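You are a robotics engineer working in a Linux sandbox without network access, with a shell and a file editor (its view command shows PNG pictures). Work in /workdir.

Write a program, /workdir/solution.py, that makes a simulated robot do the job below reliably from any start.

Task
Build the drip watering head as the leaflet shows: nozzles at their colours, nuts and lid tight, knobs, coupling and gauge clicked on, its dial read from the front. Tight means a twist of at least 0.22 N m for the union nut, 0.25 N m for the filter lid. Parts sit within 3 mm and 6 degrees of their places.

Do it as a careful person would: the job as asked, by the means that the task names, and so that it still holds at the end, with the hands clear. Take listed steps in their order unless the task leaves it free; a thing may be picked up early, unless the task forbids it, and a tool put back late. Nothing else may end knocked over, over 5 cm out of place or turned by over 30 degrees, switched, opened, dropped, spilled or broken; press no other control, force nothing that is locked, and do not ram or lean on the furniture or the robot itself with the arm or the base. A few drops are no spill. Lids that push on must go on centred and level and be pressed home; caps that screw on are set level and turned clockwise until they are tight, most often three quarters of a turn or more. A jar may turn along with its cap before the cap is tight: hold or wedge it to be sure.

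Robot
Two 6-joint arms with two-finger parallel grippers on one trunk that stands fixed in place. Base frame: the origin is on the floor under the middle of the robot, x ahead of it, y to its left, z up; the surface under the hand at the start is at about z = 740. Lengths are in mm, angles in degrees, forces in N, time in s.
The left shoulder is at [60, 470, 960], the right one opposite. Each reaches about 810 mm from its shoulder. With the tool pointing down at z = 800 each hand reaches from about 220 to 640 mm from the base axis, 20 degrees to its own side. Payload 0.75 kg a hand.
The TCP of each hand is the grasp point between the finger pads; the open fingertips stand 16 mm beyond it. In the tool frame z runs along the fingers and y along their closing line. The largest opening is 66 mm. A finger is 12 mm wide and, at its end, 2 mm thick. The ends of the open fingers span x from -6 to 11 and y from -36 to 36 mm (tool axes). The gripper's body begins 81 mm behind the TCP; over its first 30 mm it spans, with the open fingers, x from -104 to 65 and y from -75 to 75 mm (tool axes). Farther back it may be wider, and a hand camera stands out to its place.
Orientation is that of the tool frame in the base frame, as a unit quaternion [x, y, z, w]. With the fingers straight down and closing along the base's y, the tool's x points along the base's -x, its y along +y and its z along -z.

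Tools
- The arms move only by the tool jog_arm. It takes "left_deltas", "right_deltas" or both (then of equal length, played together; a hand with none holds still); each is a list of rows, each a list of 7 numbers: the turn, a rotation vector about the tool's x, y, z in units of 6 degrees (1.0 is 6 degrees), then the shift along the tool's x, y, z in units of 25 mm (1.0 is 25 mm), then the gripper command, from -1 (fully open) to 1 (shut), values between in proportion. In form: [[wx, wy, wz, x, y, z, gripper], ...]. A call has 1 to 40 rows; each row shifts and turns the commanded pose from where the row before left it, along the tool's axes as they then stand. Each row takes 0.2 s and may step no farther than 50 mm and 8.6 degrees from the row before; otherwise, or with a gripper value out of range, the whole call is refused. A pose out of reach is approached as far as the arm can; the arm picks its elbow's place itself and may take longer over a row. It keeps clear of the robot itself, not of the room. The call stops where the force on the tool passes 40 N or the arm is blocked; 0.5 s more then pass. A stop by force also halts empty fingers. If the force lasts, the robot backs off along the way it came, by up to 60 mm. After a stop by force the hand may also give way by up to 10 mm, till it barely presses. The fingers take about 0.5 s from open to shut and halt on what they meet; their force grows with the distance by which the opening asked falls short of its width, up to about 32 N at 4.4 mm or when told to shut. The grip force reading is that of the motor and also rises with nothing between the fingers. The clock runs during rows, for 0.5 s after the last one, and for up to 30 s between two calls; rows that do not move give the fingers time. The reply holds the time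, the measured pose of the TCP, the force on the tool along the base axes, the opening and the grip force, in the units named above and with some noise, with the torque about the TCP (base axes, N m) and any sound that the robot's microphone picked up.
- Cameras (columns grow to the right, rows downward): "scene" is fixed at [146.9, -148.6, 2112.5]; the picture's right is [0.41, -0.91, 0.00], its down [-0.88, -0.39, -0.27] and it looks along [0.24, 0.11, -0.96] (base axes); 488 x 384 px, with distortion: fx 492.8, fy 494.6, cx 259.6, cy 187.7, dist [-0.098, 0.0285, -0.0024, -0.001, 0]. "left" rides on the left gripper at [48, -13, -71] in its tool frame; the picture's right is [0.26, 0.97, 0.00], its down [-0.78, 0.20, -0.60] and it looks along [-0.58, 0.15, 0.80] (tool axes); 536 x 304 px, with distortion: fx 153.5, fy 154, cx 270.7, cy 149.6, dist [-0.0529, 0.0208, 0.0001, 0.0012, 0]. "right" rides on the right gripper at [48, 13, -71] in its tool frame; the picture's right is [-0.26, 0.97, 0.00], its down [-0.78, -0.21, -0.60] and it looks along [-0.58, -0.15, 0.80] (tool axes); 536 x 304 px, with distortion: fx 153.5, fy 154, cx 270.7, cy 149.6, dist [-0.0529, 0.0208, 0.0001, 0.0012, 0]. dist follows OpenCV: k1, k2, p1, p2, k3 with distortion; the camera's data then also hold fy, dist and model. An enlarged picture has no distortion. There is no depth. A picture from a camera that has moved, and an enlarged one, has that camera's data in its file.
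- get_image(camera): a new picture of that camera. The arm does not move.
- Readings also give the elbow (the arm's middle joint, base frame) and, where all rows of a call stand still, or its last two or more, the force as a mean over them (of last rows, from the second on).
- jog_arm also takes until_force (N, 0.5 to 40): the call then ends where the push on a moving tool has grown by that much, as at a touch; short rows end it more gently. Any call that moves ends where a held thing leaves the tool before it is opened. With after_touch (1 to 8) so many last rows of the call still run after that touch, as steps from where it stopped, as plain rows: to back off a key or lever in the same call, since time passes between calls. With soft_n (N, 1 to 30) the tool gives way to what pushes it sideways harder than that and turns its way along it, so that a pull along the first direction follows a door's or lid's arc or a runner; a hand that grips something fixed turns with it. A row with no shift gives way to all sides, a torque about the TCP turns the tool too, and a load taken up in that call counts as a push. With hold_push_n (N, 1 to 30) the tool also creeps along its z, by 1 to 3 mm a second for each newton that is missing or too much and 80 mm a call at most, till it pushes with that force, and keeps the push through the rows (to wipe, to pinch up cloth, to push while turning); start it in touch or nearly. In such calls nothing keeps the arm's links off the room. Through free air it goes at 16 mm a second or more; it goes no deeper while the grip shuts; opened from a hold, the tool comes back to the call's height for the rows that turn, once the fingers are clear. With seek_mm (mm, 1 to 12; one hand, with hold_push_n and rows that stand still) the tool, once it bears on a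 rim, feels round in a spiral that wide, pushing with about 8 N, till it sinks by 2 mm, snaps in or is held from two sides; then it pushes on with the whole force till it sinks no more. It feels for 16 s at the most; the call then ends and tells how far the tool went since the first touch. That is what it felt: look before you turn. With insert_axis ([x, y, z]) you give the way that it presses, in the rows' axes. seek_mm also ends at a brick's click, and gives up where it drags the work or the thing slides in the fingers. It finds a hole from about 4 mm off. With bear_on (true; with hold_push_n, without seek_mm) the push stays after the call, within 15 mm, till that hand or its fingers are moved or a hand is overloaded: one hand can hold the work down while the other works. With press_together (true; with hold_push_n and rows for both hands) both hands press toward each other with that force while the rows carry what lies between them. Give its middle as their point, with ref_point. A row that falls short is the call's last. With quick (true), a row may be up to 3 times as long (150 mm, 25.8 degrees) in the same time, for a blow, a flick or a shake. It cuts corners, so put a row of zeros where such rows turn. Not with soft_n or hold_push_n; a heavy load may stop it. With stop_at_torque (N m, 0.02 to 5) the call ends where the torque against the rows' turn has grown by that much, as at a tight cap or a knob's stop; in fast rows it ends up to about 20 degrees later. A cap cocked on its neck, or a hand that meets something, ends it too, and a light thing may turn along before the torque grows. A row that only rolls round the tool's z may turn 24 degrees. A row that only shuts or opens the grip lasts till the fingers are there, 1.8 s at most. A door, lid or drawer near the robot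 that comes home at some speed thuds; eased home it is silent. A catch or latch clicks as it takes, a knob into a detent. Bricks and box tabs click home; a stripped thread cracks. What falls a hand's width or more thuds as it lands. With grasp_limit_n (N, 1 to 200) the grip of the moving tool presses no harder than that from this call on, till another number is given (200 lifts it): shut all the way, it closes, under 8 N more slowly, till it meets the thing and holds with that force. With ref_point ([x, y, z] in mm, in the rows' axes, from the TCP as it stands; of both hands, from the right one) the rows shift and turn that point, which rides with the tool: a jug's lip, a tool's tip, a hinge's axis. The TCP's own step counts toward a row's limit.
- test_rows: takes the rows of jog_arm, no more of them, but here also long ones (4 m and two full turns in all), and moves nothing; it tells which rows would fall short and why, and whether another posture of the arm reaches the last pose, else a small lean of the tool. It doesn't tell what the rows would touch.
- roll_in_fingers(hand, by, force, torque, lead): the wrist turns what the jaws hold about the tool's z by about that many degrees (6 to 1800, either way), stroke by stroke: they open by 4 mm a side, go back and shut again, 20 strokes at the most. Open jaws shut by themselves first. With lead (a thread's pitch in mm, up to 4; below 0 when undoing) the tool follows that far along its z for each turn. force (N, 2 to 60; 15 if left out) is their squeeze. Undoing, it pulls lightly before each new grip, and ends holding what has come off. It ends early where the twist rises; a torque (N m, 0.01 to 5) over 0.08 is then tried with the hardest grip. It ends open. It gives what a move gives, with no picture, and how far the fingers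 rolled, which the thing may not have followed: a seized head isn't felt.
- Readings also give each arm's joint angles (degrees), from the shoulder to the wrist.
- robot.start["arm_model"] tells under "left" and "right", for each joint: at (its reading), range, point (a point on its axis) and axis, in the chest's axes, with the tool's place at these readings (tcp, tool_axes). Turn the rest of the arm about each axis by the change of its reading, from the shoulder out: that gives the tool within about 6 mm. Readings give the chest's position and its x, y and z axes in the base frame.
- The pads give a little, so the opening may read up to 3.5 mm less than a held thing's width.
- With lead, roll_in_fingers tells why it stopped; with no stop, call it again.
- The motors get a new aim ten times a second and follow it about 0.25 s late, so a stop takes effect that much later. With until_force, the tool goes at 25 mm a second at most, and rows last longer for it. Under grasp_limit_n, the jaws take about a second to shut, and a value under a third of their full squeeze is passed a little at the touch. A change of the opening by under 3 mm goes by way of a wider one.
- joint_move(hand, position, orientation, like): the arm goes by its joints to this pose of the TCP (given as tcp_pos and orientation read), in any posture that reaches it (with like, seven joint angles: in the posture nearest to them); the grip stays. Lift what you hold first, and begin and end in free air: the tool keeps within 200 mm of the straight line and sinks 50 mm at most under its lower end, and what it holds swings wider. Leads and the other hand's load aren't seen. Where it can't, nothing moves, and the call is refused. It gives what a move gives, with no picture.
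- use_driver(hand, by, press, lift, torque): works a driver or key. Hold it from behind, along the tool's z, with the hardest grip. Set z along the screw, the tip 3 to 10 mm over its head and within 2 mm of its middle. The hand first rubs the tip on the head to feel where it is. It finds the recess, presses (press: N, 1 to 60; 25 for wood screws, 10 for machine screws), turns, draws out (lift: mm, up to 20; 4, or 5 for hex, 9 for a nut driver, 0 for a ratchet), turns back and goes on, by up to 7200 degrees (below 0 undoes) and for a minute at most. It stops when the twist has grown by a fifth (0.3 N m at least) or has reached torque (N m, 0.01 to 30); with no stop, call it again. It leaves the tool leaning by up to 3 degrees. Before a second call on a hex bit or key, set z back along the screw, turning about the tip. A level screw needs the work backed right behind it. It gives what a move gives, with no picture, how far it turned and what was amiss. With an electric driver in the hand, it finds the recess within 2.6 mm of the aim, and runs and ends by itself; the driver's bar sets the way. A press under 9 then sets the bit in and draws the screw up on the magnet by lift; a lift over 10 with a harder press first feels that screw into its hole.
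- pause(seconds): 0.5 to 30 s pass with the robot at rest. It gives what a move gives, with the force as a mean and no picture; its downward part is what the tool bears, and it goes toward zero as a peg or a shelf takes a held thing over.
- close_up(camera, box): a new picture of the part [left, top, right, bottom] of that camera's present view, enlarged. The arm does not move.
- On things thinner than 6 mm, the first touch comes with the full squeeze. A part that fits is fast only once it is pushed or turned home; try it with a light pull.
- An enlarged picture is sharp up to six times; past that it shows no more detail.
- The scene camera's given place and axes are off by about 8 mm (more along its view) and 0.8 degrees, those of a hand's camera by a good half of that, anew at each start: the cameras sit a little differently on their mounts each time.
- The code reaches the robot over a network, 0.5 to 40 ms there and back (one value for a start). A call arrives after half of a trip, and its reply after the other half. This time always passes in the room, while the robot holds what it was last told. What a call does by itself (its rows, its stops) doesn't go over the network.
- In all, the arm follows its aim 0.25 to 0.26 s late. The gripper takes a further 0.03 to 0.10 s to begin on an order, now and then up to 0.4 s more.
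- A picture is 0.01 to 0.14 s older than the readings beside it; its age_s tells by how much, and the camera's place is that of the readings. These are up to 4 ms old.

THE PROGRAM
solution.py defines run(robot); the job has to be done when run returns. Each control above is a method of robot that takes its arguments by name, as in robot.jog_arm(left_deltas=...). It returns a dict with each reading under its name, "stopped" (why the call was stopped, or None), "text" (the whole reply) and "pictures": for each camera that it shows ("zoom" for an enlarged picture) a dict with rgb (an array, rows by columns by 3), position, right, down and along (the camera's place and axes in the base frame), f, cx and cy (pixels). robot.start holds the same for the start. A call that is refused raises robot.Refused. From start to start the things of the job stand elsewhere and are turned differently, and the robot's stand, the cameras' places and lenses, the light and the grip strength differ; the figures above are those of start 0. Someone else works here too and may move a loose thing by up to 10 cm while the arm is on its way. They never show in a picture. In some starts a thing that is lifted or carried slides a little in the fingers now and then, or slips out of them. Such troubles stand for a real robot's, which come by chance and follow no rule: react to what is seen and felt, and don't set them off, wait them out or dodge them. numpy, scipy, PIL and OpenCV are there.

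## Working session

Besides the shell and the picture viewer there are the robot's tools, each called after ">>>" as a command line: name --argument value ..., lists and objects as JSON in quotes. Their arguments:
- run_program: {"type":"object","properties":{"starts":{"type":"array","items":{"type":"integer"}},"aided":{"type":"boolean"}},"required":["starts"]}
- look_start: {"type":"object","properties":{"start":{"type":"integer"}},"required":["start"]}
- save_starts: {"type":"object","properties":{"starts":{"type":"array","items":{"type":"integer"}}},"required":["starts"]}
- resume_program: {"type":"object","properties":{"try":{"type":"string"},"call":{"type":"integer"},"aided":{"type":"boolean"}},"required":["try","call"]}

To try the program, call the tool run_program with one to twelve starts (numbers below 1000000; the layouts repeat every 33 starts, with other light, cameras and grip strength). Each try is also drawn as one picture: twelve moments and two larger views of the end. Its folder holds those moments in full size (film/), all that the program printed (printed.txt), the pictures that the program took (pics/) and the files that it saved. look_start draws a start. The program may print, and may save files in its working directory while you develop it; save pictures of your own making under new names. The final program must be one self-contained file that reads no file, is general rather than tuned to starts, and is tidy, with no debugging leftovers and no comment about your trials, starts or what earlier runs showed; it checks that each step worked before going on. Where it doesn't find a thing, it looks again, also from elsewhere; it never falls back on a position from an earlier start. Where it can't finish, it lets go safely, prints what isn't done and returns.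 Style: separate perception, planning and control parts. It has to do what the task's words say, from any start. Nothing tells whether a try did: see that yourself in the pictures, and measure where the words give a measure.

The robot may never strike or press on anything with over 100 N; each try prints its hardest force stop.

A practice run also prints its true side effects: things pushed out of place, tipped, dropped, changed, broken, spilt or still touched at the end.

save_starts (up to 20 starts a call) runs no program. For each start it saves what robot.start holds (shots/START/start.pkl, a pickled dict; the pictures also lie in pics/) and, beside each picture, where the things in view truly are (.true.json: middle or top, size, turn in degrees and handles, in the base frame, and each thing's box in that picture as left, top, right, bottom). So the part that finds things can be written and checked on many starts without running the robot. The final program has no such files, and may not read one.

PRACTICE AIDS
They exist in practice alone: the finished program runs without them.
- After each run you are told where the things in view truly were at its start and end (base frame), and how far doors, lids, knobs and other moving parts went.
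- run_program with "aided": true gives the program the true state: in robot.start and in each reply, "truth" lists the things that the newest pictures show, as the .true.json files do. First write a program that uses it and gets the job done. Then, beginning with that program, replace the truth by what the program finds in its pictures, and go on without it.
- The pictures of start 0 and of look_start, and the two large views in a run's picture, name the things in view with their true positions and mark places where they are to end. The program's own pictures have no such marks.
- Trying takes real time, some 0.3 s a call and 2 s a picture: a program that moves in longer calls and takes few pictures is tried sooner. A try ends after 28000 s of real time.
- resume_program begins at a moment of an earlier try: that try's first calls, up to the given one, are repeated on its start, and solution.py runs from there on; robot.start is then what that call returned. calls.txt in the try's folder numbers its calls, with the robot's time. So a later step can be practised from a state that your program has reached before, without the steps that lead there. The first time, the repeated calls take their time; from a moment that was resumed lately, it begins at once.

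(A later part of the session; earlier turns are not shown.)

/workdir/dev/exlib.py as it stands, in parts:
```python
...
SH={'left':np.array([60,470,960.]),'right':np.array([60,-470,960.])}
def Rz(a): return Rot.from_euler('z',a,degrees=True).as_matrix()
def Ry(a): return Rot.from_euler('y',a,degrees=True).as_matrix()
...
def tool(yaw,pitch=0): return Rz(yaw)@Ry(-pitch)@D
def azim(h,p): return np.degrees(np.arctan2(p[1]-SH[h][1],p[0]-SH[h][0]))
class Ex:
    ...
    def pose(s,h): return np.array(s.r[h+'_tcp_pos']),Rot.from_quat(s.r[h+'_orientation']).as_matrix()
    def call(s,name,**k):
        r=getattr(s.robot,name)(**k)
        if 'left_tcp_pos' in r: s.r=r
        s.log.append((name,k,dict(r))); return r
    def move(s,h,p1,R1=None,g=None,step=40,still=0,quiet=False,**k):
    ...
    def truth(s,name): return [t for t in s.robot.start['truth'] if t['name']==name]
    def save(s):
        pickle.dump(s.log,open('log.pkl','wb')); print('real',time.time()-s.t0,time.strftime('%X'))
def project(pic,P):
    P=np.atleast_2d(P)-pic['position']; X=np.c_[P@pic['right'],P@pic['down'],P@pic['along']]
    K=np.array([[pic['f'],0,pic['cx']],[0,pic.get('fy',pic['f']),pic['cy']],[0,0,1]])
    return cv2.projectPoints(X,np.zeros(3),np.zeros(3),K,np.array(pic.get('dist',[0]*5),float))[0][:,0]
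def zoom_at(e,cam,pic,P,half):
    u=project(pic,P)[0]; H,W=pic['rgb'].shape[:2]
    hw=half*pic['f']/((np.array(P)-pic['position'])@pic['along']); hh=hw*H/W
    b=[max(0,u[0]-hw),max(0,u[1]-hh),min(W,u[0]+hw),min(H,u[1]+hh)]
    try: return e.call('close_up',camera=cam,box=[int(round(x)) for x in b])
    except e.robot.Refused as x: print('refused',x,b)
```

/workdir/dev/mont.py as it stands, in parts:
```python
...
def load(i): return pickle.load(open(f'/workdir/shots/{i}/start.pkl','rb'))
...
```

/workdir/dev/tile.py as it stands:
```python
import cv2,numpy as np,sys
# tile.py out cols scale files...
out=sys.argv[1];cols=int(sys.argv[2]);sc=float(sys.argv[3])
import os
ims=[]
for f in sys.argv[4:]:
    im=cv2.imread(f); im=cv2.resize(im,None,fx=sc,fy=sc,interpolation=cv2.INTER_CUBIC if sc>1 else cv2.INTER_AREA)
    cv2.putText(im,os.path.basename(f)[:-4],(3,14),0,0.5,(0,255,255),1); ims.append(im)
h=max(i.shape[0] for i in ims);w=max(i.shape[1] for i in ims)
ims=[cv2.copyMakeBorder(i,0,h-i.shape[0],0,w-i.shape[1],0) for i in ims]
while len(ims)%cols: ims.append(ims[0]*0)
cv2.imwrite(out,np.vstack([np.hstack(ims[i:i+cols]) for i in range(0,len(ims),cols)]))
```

```bash
cd /workdir; ls runs; for d in $(ls -d runs/* | tail -4); do head -1 $d/printed.txt; tail -1 $d/printed.txt; done
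```

```text
002_start1
004_start7
005_start0
006_start0
006_start11
006_start16
006_start25
12:13:27
real 12.265966176986694 12:13:39
12:13:27
real 12.122692108154297 12:13:39
12:13:26
real 12.240437030792236 12:13:38
12:13:29
real 12.775349378585815 12:13:41
```

```bash
cd /workdir; ls runs/006_start25/pics | grep png | tr '\n' ' '; python3 dev/tile.py dev/t.png 4 1 $(ls runs/006_start25/pics/*zoom.png | head -12)
```

```text
000_left.png 000_right.png 000_scene.png 004_scene.png 005_zoom.png 006_zoom.png 007_zoom.png 008_zoom.png 009_zoom.png 010_zoom.png 011_zoom.png 012_zoom.png 013_zoom.png 014_zoom.png 015_zoom.png 016_zoom.png 017_zoom.png 
```

View /workdir/dev/t.png

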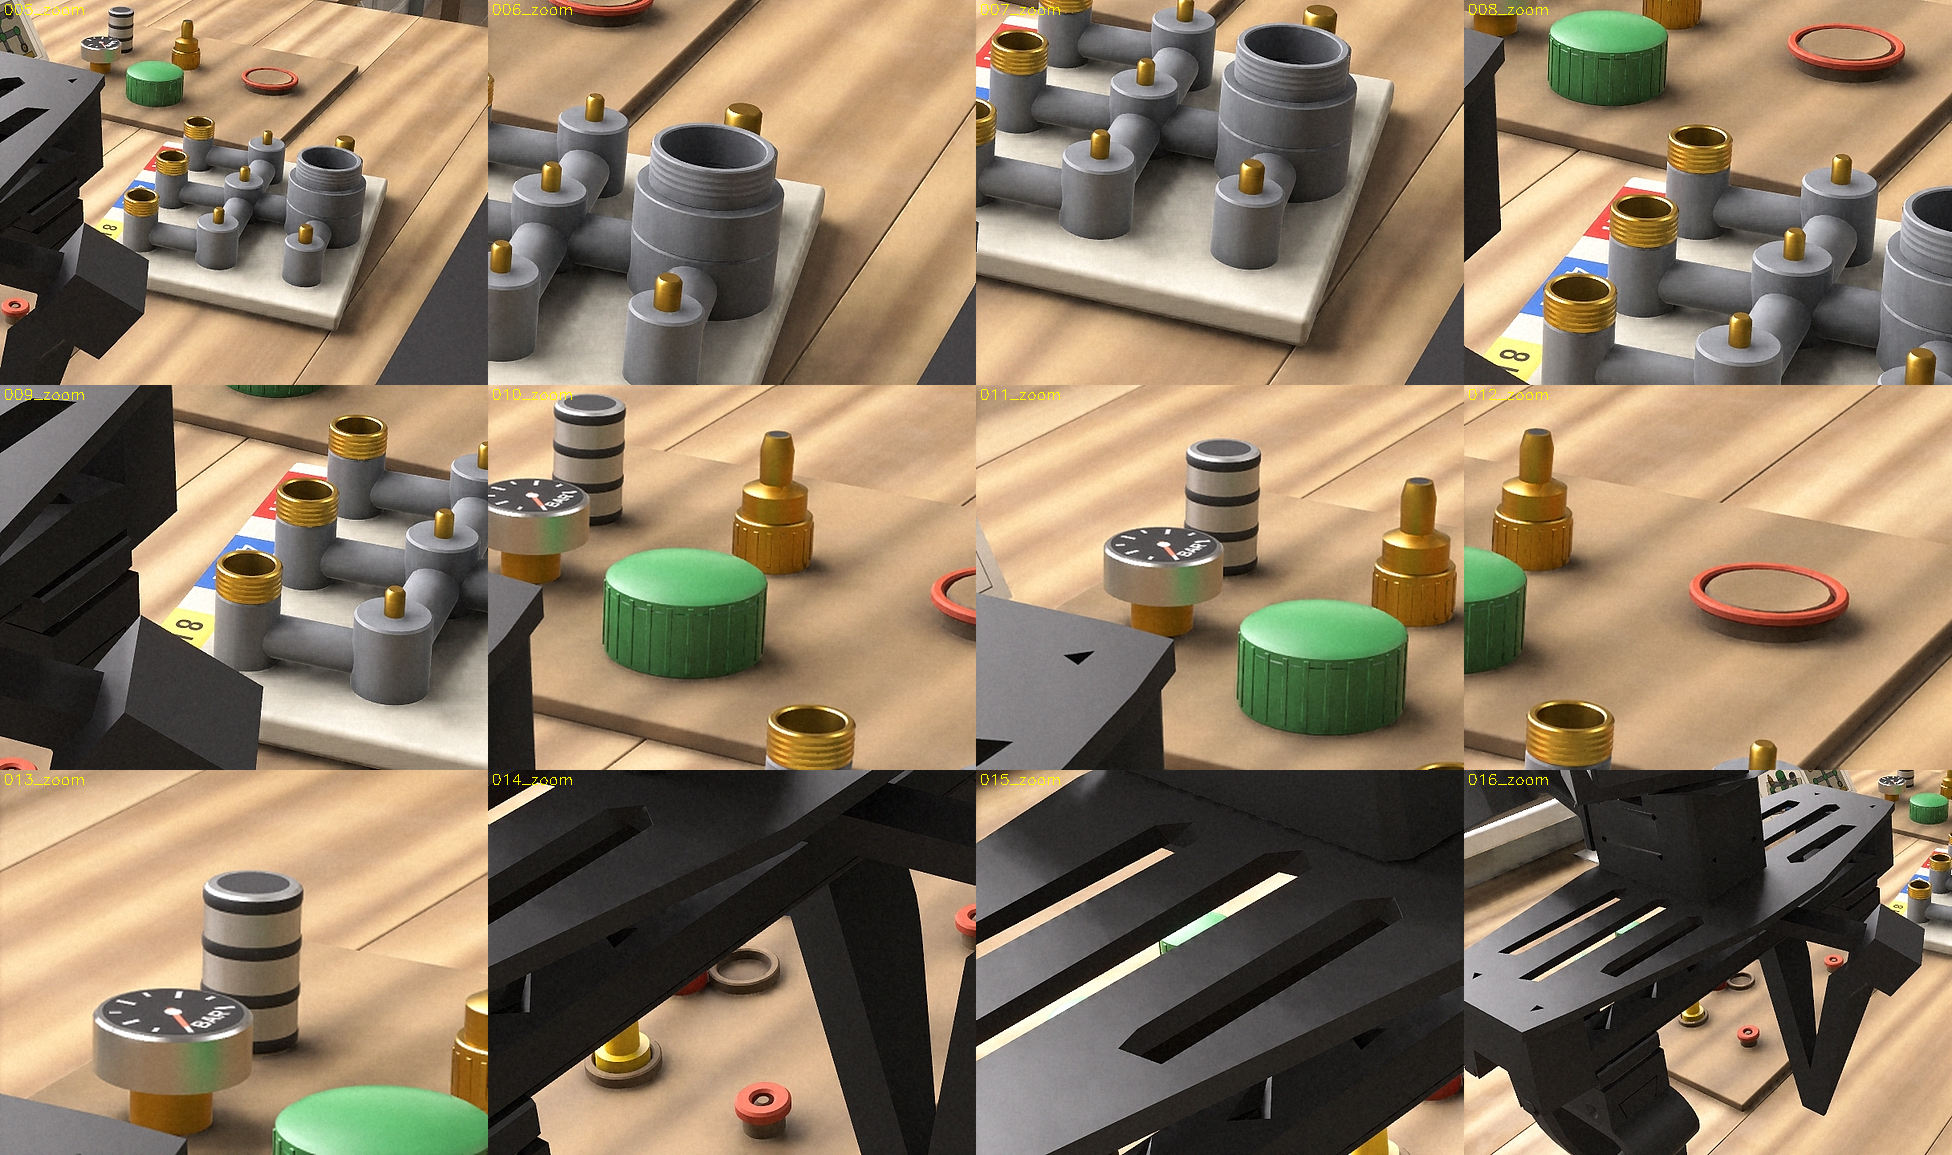

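```bash
cd /workdir; python3 dev/tile.py dev/t.png 4 1 runs/006_start0/pics/{005,010,011,017}_zoom.png runs/006_start11/pics/{005,010,011,017}_zoom.png runs/006_start16/pics/{005,013,014,015}_zoom.png
```

```text
(no output)
```

View /workdir/dev/t.png

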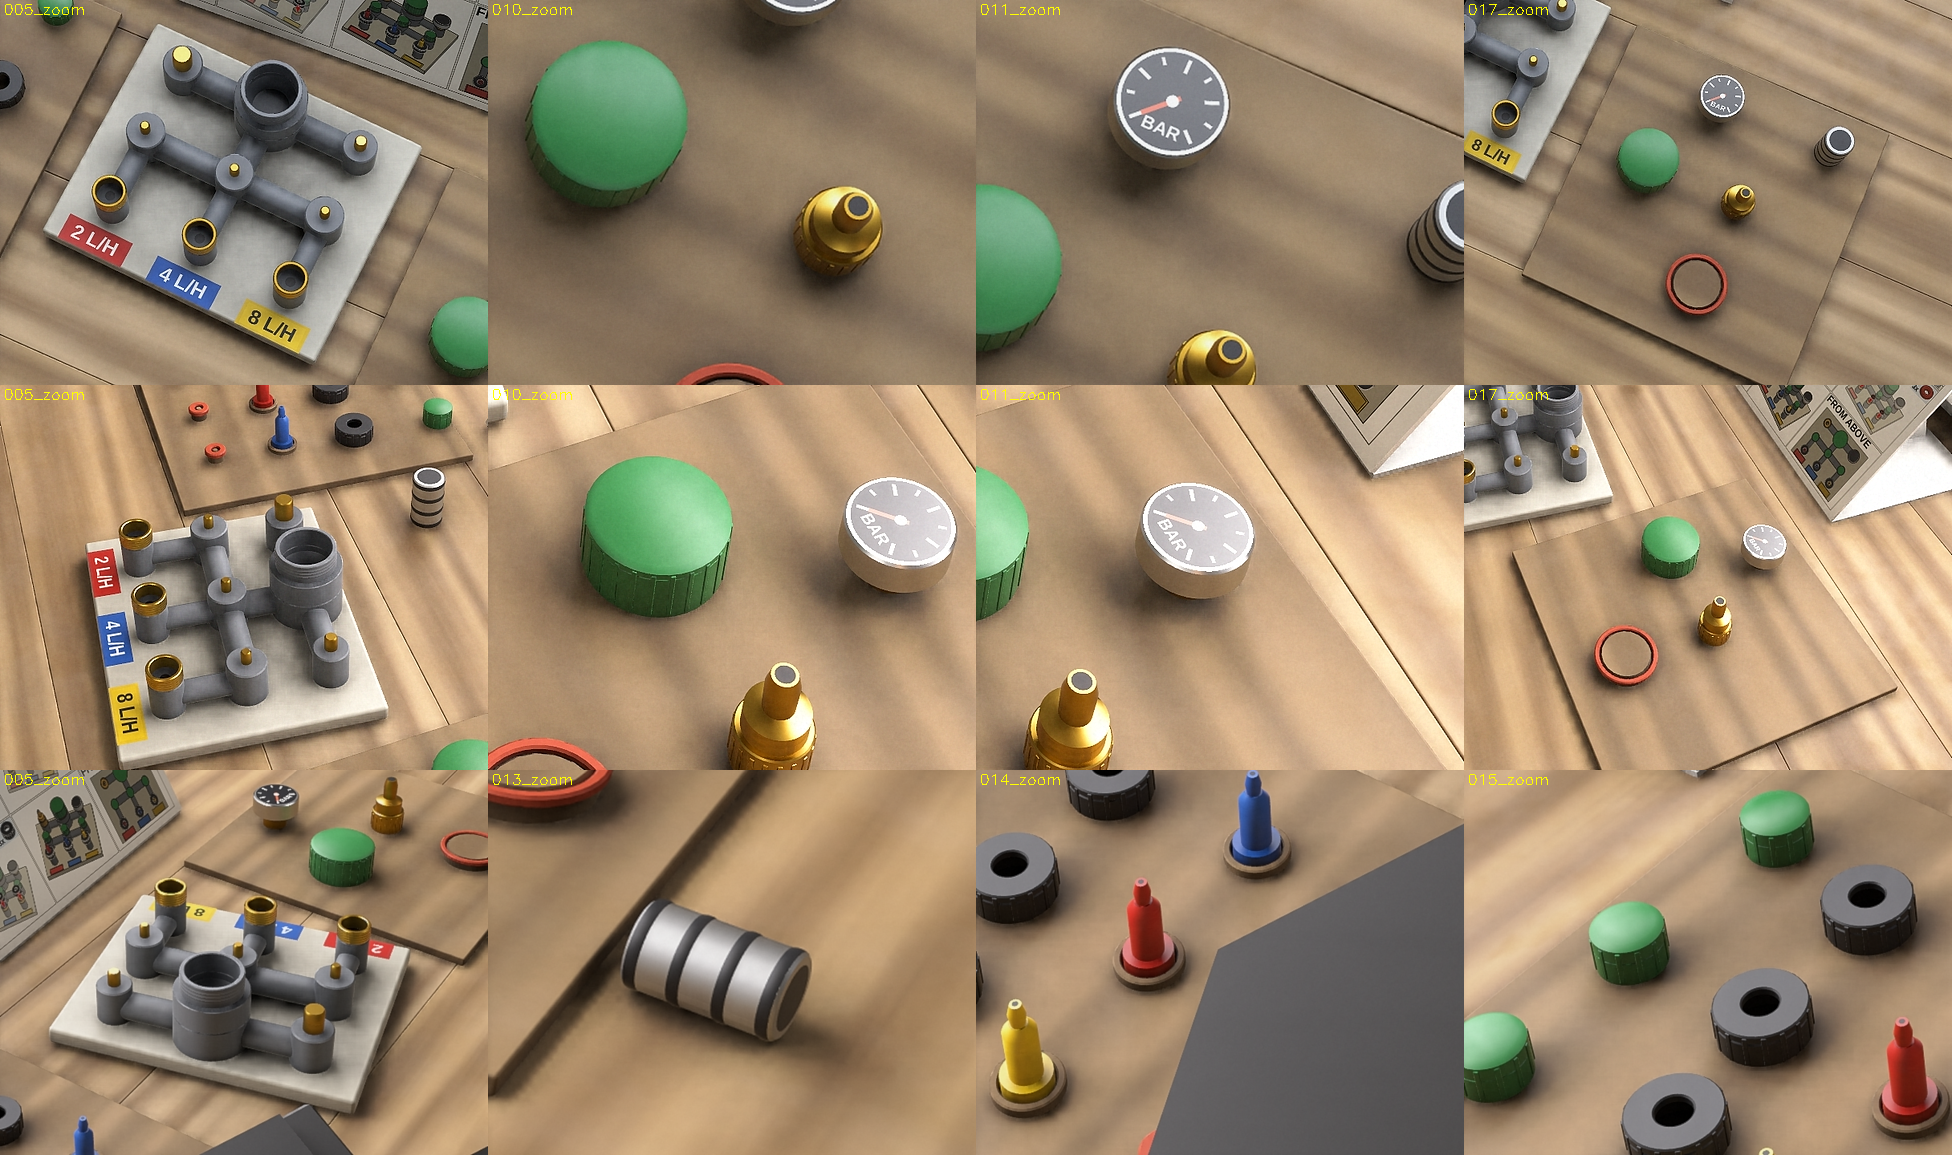

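```bash
cd /workdir; cat > dev/ba0.py <<'E'
import pickle,numpy as np,sys
sys.path.insert(0,'dev')
from exlib import *
from scipy.optimize import least_squares
obs={0:dict(c=(182,55),h=(272,88),g=(361,141),s0=(145,126),s1=(234,168),s2=(325,211),o0=(108,190),o1=(199,236),o2=(290,278),k0=(157,24),k1=(421,143),k2=(315,360),k3=(44,232)),
11:{k:(v[0],v[1]-385) for k,v in dict(c=(284,499),h=(306,546),g=(331,636),s0=(208,516),s1=(226,580),s2=(246,650),o0=(135,529),o1=(149,594),o2=(164,667),k0=(313,507),k1=(387,707),k3=(87,542)).items()},
16:{k:(v[0],v[1]-770) for k,v in dict(c=(315,1009),h=(213,970),g=(113,971),s0=(335,970),s1=(238,945),s2=(144,925),o0=(352,925),o1=(260,906),o2=(170,886),k0=(353,1098),k1=(51,1028),k3=(410,926),k2=(141,892)).items()},
25:dict(c=(345,139),h=(329,157),g=(306,226),s0=(267,131),s1=(245,167),s2=(219,208),o0=(199,121),o1=(172,155),o2=(141,193),k0=(387,179),k1=(334,317),k3=(167,143))}
pics={};tr={}
for s in obs:
    L=pickle.load(open(f'runs/006_start{s}/log.pkl','rb'))
    pics[s]=[r['pictures']['zoom'] for n,a,r in L if n=='close_up'][0]
    tr[s]=[t for t in L[0][2]['truth'] if t['name']=='manifold plate'][0]
names=['c','h','g','s0','s1','s2','o0','o1','o2']
def res(x):
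    P=dict(zip(names,x[:27].reshape(9,3)));h=x[27]
    P.update(k0=(-120,100,h),k1=(120,100,h),k2=(120,-100,h),k3=(-120,-100,h))
    o=[P['h'][2]-79]
    for i,s in enumerate(obs):
        d=x[28+6*i:34+6*i]
        for k,u in obs[s].items():
            W=Rz(tr[s]['yaw'])@Rot.from_rotvec(d[3:]).apply(np.array(P[k],float))+np.r_[tr[s]['centre'][:2],740]+d[:3]
            o+=list(project(pics[s],W)[0]-u)
        o+=list(d[:3]/30)+list(d[3:]/0.03)
    return np.array(o)
x0=np.r_[np.tile([0,0,60.],9),14,np.zeros(24)]
r=least_squares(res,x0);print(np.std(r.fun))
for n,p in zip(names,r.x[:27].reshape(9,3)):print(n,p)
print(r.x[27]);print(r.x[28:].reshape(4,6)*[1,1,1,57,57,57])
pickle.dump({s:(Rz(tr[s]['yaw'])@Rot.from_rotvec(r.x[31+6*i:34+6*i]).as_matrix(),np.r_[tr[s]['centre'][:2],740]+r.x[28+6*i:31+6*i]) for i,s in enumerate(obs)},open('dev/poses0.pkl','wb'))
E
python3 dev/ba0.py; grep -h -o '{"name": "[a-z ]*\(gauge\|coupling\)[^}]*}' shots/*/pics/*.true.json | head
```

```text
1.4777795182852609
c [-80.55  66.69  61.9 ]
h [-1.53 66.68 78.96]
g [78.61 66.75 58.44]
s0 [-81.99   3.18  53.62]
s1 [-2.28  2.66 55.94]
s2 [77.04  2.8  57.52]
o0 [-82.46 -57.19  52.52]
o1 [ -3.13 -57.83  53.16]
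o2 [ 76.14 -57.7   55.42]
15.310729273005698
[[ 14.16  14.52 -16.55   1.04   1.61   0.08]
 [-19.94  -5.3  -13.23  -0.75  -0.57   0.81]
 [ 13.04 -14.44  -9.25  -2.74   0.94   0.69]
 [  2.32  -2.91   1.22  -0.45  -0.28  -0.16]]
{"name": "hose coupling", "centre": [536.0, -216.0, 774.0], "size": [30.0, 30.0, 52.0], "yaw": -90.0, "tilt": 0, "foot_top_z": [748.0, 800.0], "box": [27, 86, 74, 105]}
{"name": "hose coupling", "centre": [536.0, -216.0, 774.0], "size": [30.0, 30.0, 52.0], "yaw": -90.0, "tilt": 0, "foot_top_z": [748.0, 800.0], "box": [226, 157, 239, 178]}
{"name": "hose coupling", "centre": [536.0, -216.0, 774.0], "size": [30.0, 30.0, 52.0], "yaw": -90.0, "tilt": 0, "foot_top_z": [748.0, 800.0], "box": [363, 289, 378, 306]}
```

```bash
cd /workdir; cat >> dev/exlib.py <<'E'
def campic(e,h):
    p0=e.robot.start['pictures'][h]; s=e.robot.start
    t0=np.array(s[h+'_tcp_pos']);R0=Rot.from_quat(s[h+'_orientation']).as_matrix(); t,R=e.pose(h); Q=R@R0.T
    p=dict(p0); p['position']=t+Q@(p0['position']-t0)
    for k in('right','down','along'): p[k]=Q@p0[k]
    return p
def zoom_pts(e,h,P,pad=8):
    u=project(campic(e,h),P); b=np.r_[np.maximum(u.min(0)-pad,0),np.minimum(u.max(0)+pad,[536,304])]
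    try: return e.call('close_up',camera=h,box=[int(round(x)) for x in b])
    except e.robot.Refused as x: print('refused',x,b)
E
cat > dev/ex2.py <<'E'
def run(robot):
    e=Ex(robot)
    t=e.truth('manifold plate')[0]; c=np.r_[t['centre'][:2],740.]
    W=lambda P: np.array(P,float)@Rz(t['yaw']).T+c
    K=W([[x,y,z] for x in(-110,110) for y in(-90,90) for z in(15,60)])
    rng=np.random.default_rng(1)
    for h,o,sg in(('left','right',1),('right','left',-1)):
        e.move(o,[300,-sg*400,1000],tool(0),quiet=True)
        e.move(h,c+[-40,sg*50,220],tool(0),quiet=True)
        for i in range(22):
            while True:
                p=c+[rng.uniform(-60,60),rng.uniform(-90,90),rng.uniform(115,190)]
                R=Rz(azim(h,p))@Ry(-rng.choice([0,0,rng.uniform(-10,25)]))@Rz(rng.uniform(-50,50))@D
                if np.linalg.norm(p-200*R[:,2]-SH[h])<585: break
            e.move(h,p,R,still=2,quiet=True); zoom_pts(e,h,K)
            if i%7==3:
                for d in([0,0,-8],[0,0,16],[6,6*sg,0],[-12,-12*sg,0]):
                    e.move(h,e.cmd[h][0]+d,still=2,quiet=True); zoom_pts(e,h,K)
        if h=='left':
            for P in([0,-60,50],[0,0,50],[0,65,70],[-80,65,55],[80,65,55]):
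                P=W(P); R=tool(azim(h,P),0 if P[1]>50 else 15)
                e.move(h,P+[0,0,50],R,still=2,quiet=True)
                zoom_at(e,h,campic(e,h),P,60)
        e.move(h,e.cmd[h][0]+[0,0,80],quiet=True)
    e.save()
E
cat dev/exlib.py dev/ex2.py > solution.py
```

```text
(no output)
```

>>> run_program --starts '[11,44,29]' --aided true

```text
start 11: the program ran to its end; ended at 135 s after 152 calls; force stops 0; side effects: none; picture: runs/007_start11/film.png
truly, at the start (base frame, mm): manifold plate middle [394.0, 100.0, 779.0], turned -94.0 degrees; rubber seal middle [440.0, 455.0, 757.0], turned -91.0 degrees; red nozzle middle [504.0, 384.0, 771.0], turned -91.0 degrees; rubber seal middle [439.0, 385.0, 757.0], turned -91.0 degrees; blue nozzle middle [504.0, 314.0, 771.0], turned -91.0 degrees; rubber seal middle [439.0, 315.0, 757.0], turned -91.0 degrees; yellow nozzle middle [505.0, 454.0, 771.0], turned -91.0 degrees; filter screen middle [599.0, 183.0, 764.0], turned 169.0 degrees; filter gasket middle [430.0, -209.0, 757.0], turned -87.0 degrees; union nut middle [575.0, 459.0, 756.0], turned -91.0 degrees; valve knob middle [643.0, 453.0, 758.0], turned -91.0 degrees; union nut middle [574.0, 384.0, 756.0], turned -91.0 degrees; valve knob middle [650.0, 395.0, 758.0], turned -117.0 degrees; union nut middle [574.0, 309.0, 756.0], turned -91.0 degrees; valve knob middle [660.0, 308.0, 758.0], turned 141.0 degrees; filter lid middle [514.0, -114.0, 763.0], turned -87.0 degrees
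truly, at the end (base frame, mm): manifold plate middle [394.0, 100.0, 779.0], turned -94.0 degrees; rubber seal middle [440.0, 455.0, 757.0], turned -91.0 degrees; red nozzle middle [504.0, 384.0, 771.0], turned -91.0 degrees; rubber seal middle [439.0, 385.0, 757.0], turned -91.0 degrees; blue nozzle middle [504.0, 314.0, 771.0], turned -91.0 degrees; rubber seal middle [439.0, 315.0, 757.0], turned -91.0 degrees; yellow nozzle middle [505.0, 454.0, 771.0], turned -91.0 degrees; filter screen middle [599.0, 183.0, 764.0], turned 169.0 degrees; filter gasket middle [430.0, -209.0, 757.0], turned -87.0 degrees; union nut middle [575.0, 459.0, 756.0], turned -91.0 degrees; valve knob middle [643.0, 453.0, 758.0], turned -91.0 degrees; union nut middle [574.0, 384.0, 756.0], turned -91.0 degrees; valve knob middle [650.0, 395.0, 758.0], turned -117.0 degrees; union nut middle [574.0, 309.0, 756.0], turned -91.0 degrees; valve knob middle [660.0, 308.0, 758.0], turned 141.0 degrees; filter lid middle [514.0, -114.0, 763.0], turned -87.0 degrees
real 143.0369782447815 12:18:17

start 44: the program ran to its end; ended at 135 s after 152 calls; force stops 0; side effects: none; picture: runs/007_start44/film.png
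truly, at the start (base frame, mm): manifold plate middle [394.0, 100.0, 779.0], turned -94.0 degrees; rubber seal middle [440.0, 455.0, 757.0], turned -91.0 degrees; red nozzle middle [504.0, 385.0, 771.0], turned -91.0 degrees; rubber seal middle [439.0, 385.0, 757.0], turned -91.0 degrees; blue nozzle middle [503.0, 315.0, 771.0], turned -91.0 degrees; rubber seal middle [439.0, 315.0, 757.0], turned -91.0 degrees; yellow nozzle middle [505.0, 455.0, 771.0], turned -91.0 degrees; filter gasket middle [430.0, -209.0, 757.0], turned -87.0 degrees; union nut middle [575.0, 459.0, 756.0], turned -91.0 degrees; valve knob middle [643.0, 453.0, 758.0], turned -91.0 degrees; union nut middle [574.0, 384.0, 756.0], turned -91.0 degrees; valve knob middle [649.0, 395.0, 758.0], turned -117.0 degrees; union nut middle [573.0, 309.0, 756.0], turned -91.0 degrees; valve knob middle [659.0, 308.0, 758.0], turned 141.0 degrees; filter lid middle [514.0, -114.0, 763.0], turned -87.0 degrees; hose coupling middle [520.0, -209.0, 774.0], turned -87.0 degrees
truly, at the end (base frame, mm): manifold plate middle [394.0, 100.0, 779.0], turned -94.0 degrees; rubber seal middle [440.0, 455.0, 757.0], turned -91.0 degrees; red nozzle middle [504.0, 385.0, 771.0], turned -91.0 degrees; rubber seal middle [439.0, 385.0, 757.0], turned -91.0 degrees; blue nozzle middle [503.0, 315.0, 771.0], turned -91.0 degrees; rubber seal middle [439.0, 315.0, 757.0], turned -91.0 degrees; yellow nozzle middle [505.0, 455.0, 771.0], turned -91.0 degrees; filter screen middle [599.0, 183.0, 764.0], turned 169.0 degrees; filter gasket middle [430.0, -209.0, 757.0], turned -87.0 degrees; union nut middle [575.0, 459.0, 756.0], turned -91.0 degrees; valve knob middle [643.0, 453.0, 758.0], turned -91.0 degrees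; union nut middle [574.0, 384.0, 756.0], turned -91.0 degrees; valve knob middle [649.0, 395.0, 758.0], turned -117.0 degrees; union nut middle [573.0, 309.0, 756.0], turned -91.0 degrees; valve knob middle [659.0, 308.0, 758.0], turned 141.0 degrees; filter lid middle [514.0, -114.0, 763.0], turned -87.0 degrees
real 143.238543510437 12:18:17

start 29: the program ran to its end; ended at 126 s after 152 calls; force stops 0; side effects: none; picture: runs/007_start29/film.png
truly, at the start (base frame, mm): manifold plate middle [400.0, -3.0, 779.0], turned -83.0 degrees; rubber seal middle [490.0, 350.0, 757.0], turned -90.0 degrees; red nozzle middle [555.0, 280.0, 771.0], turned -90.0 degrees; rubber seal middle [490.0, 280.0, 757.0], turned -90.0 degrees; blue nozzle middle [555.0, 210.0, 771.0], turned -90.0 degrees; rubber seal middle [490.0, 210.0, 757.0], turned -90.0 degrees; yellow nozzle middle [555.0, 350.0, 771.0], turned -90.0 degrees; filter screen middle [586.0, 37.0, 764.0], turned 50.0 degrees; filter gasket middle [505.0, -310.0, 757.0], turned -90.0 degrees; union nut middle [625.0, 355.0, 756.0], turned -90.0 degrees; valve knob middle [686.0, 369.0, 758.0], turned 11.0 degrees; union nut middle [625.0, 280.0, 756.0], turned -90.0 degrees; valve knob middle [704.0, 270.0, 758.0], turned 34.0 degrees; union nut middle [624.0, 222.0, 756.0], turned 78.0 degrees; valve knob middle [693.0, 210.0, 758.0], turned -90.0 degrees; filter lid middle [595.0, -220.0, 763.0], turned -90.0 degrees
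truly, at the end (base frame, mm): manifold plate middle [400.0, -3.0, 779.0], turned -83.0 degrees; rubber seal middle [490.0, 350.0, 757.0], turned -90.0 degrees; red nozzle middle [555.0, 280.0, 771.0], turned -90.0 degrees; rubber seal middle [490.0, 280.0, 757.0], turned -90.0 degrees; blue nozzle middle [555.0, 210.0, 771.0], turned -90.0 degrees; rubber seal middle [490.0, 210.0, 757.0], turned -90.0 degrees; yellow nozzle middle [555.0, 350.0, 771.0], turned -90.0 degrees; filter screen middle [586.0, 37.0, 764.0], turned 50.0 degrees; filter gasket middle [505.0, -310.0, 757.0], turned -90.0 degrees; union nut middle [625.0, 355.0, 756.0], turned -90.0 degrees; valve knob middle [686.0, 369.0, 758.0], turned 11.0 degrees; union nut middle [625.0, 280.0, 756.0], turned -90.0 degrees; valve knob middle [704.0, 270.0, 758.0], turned 34.0 degrees; union nut middle [624.0, 222.0, 756.0], turned 78.0 degrees; valve knob middle [693.0, 210.0, 758.0], turned -90.0 degrees; filter lid middle [595.0, -220.0, 763.0], turned -90.0 degrees
real 133.89693474769592 12:18:08
```

```bash
cd /workdir; f=($(ls runs/007_start11/pics/*zoom.png)); echo ${#f[@]}; python3 dev/tile.py dev/t.png 3 1.15 ${f[0]} ${f[1]} ${f[2]} ${f[34]} ${f[35]} ${f[36]} ${f[37]} ${f[38]} ${f[40]}
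```

```text
73
```

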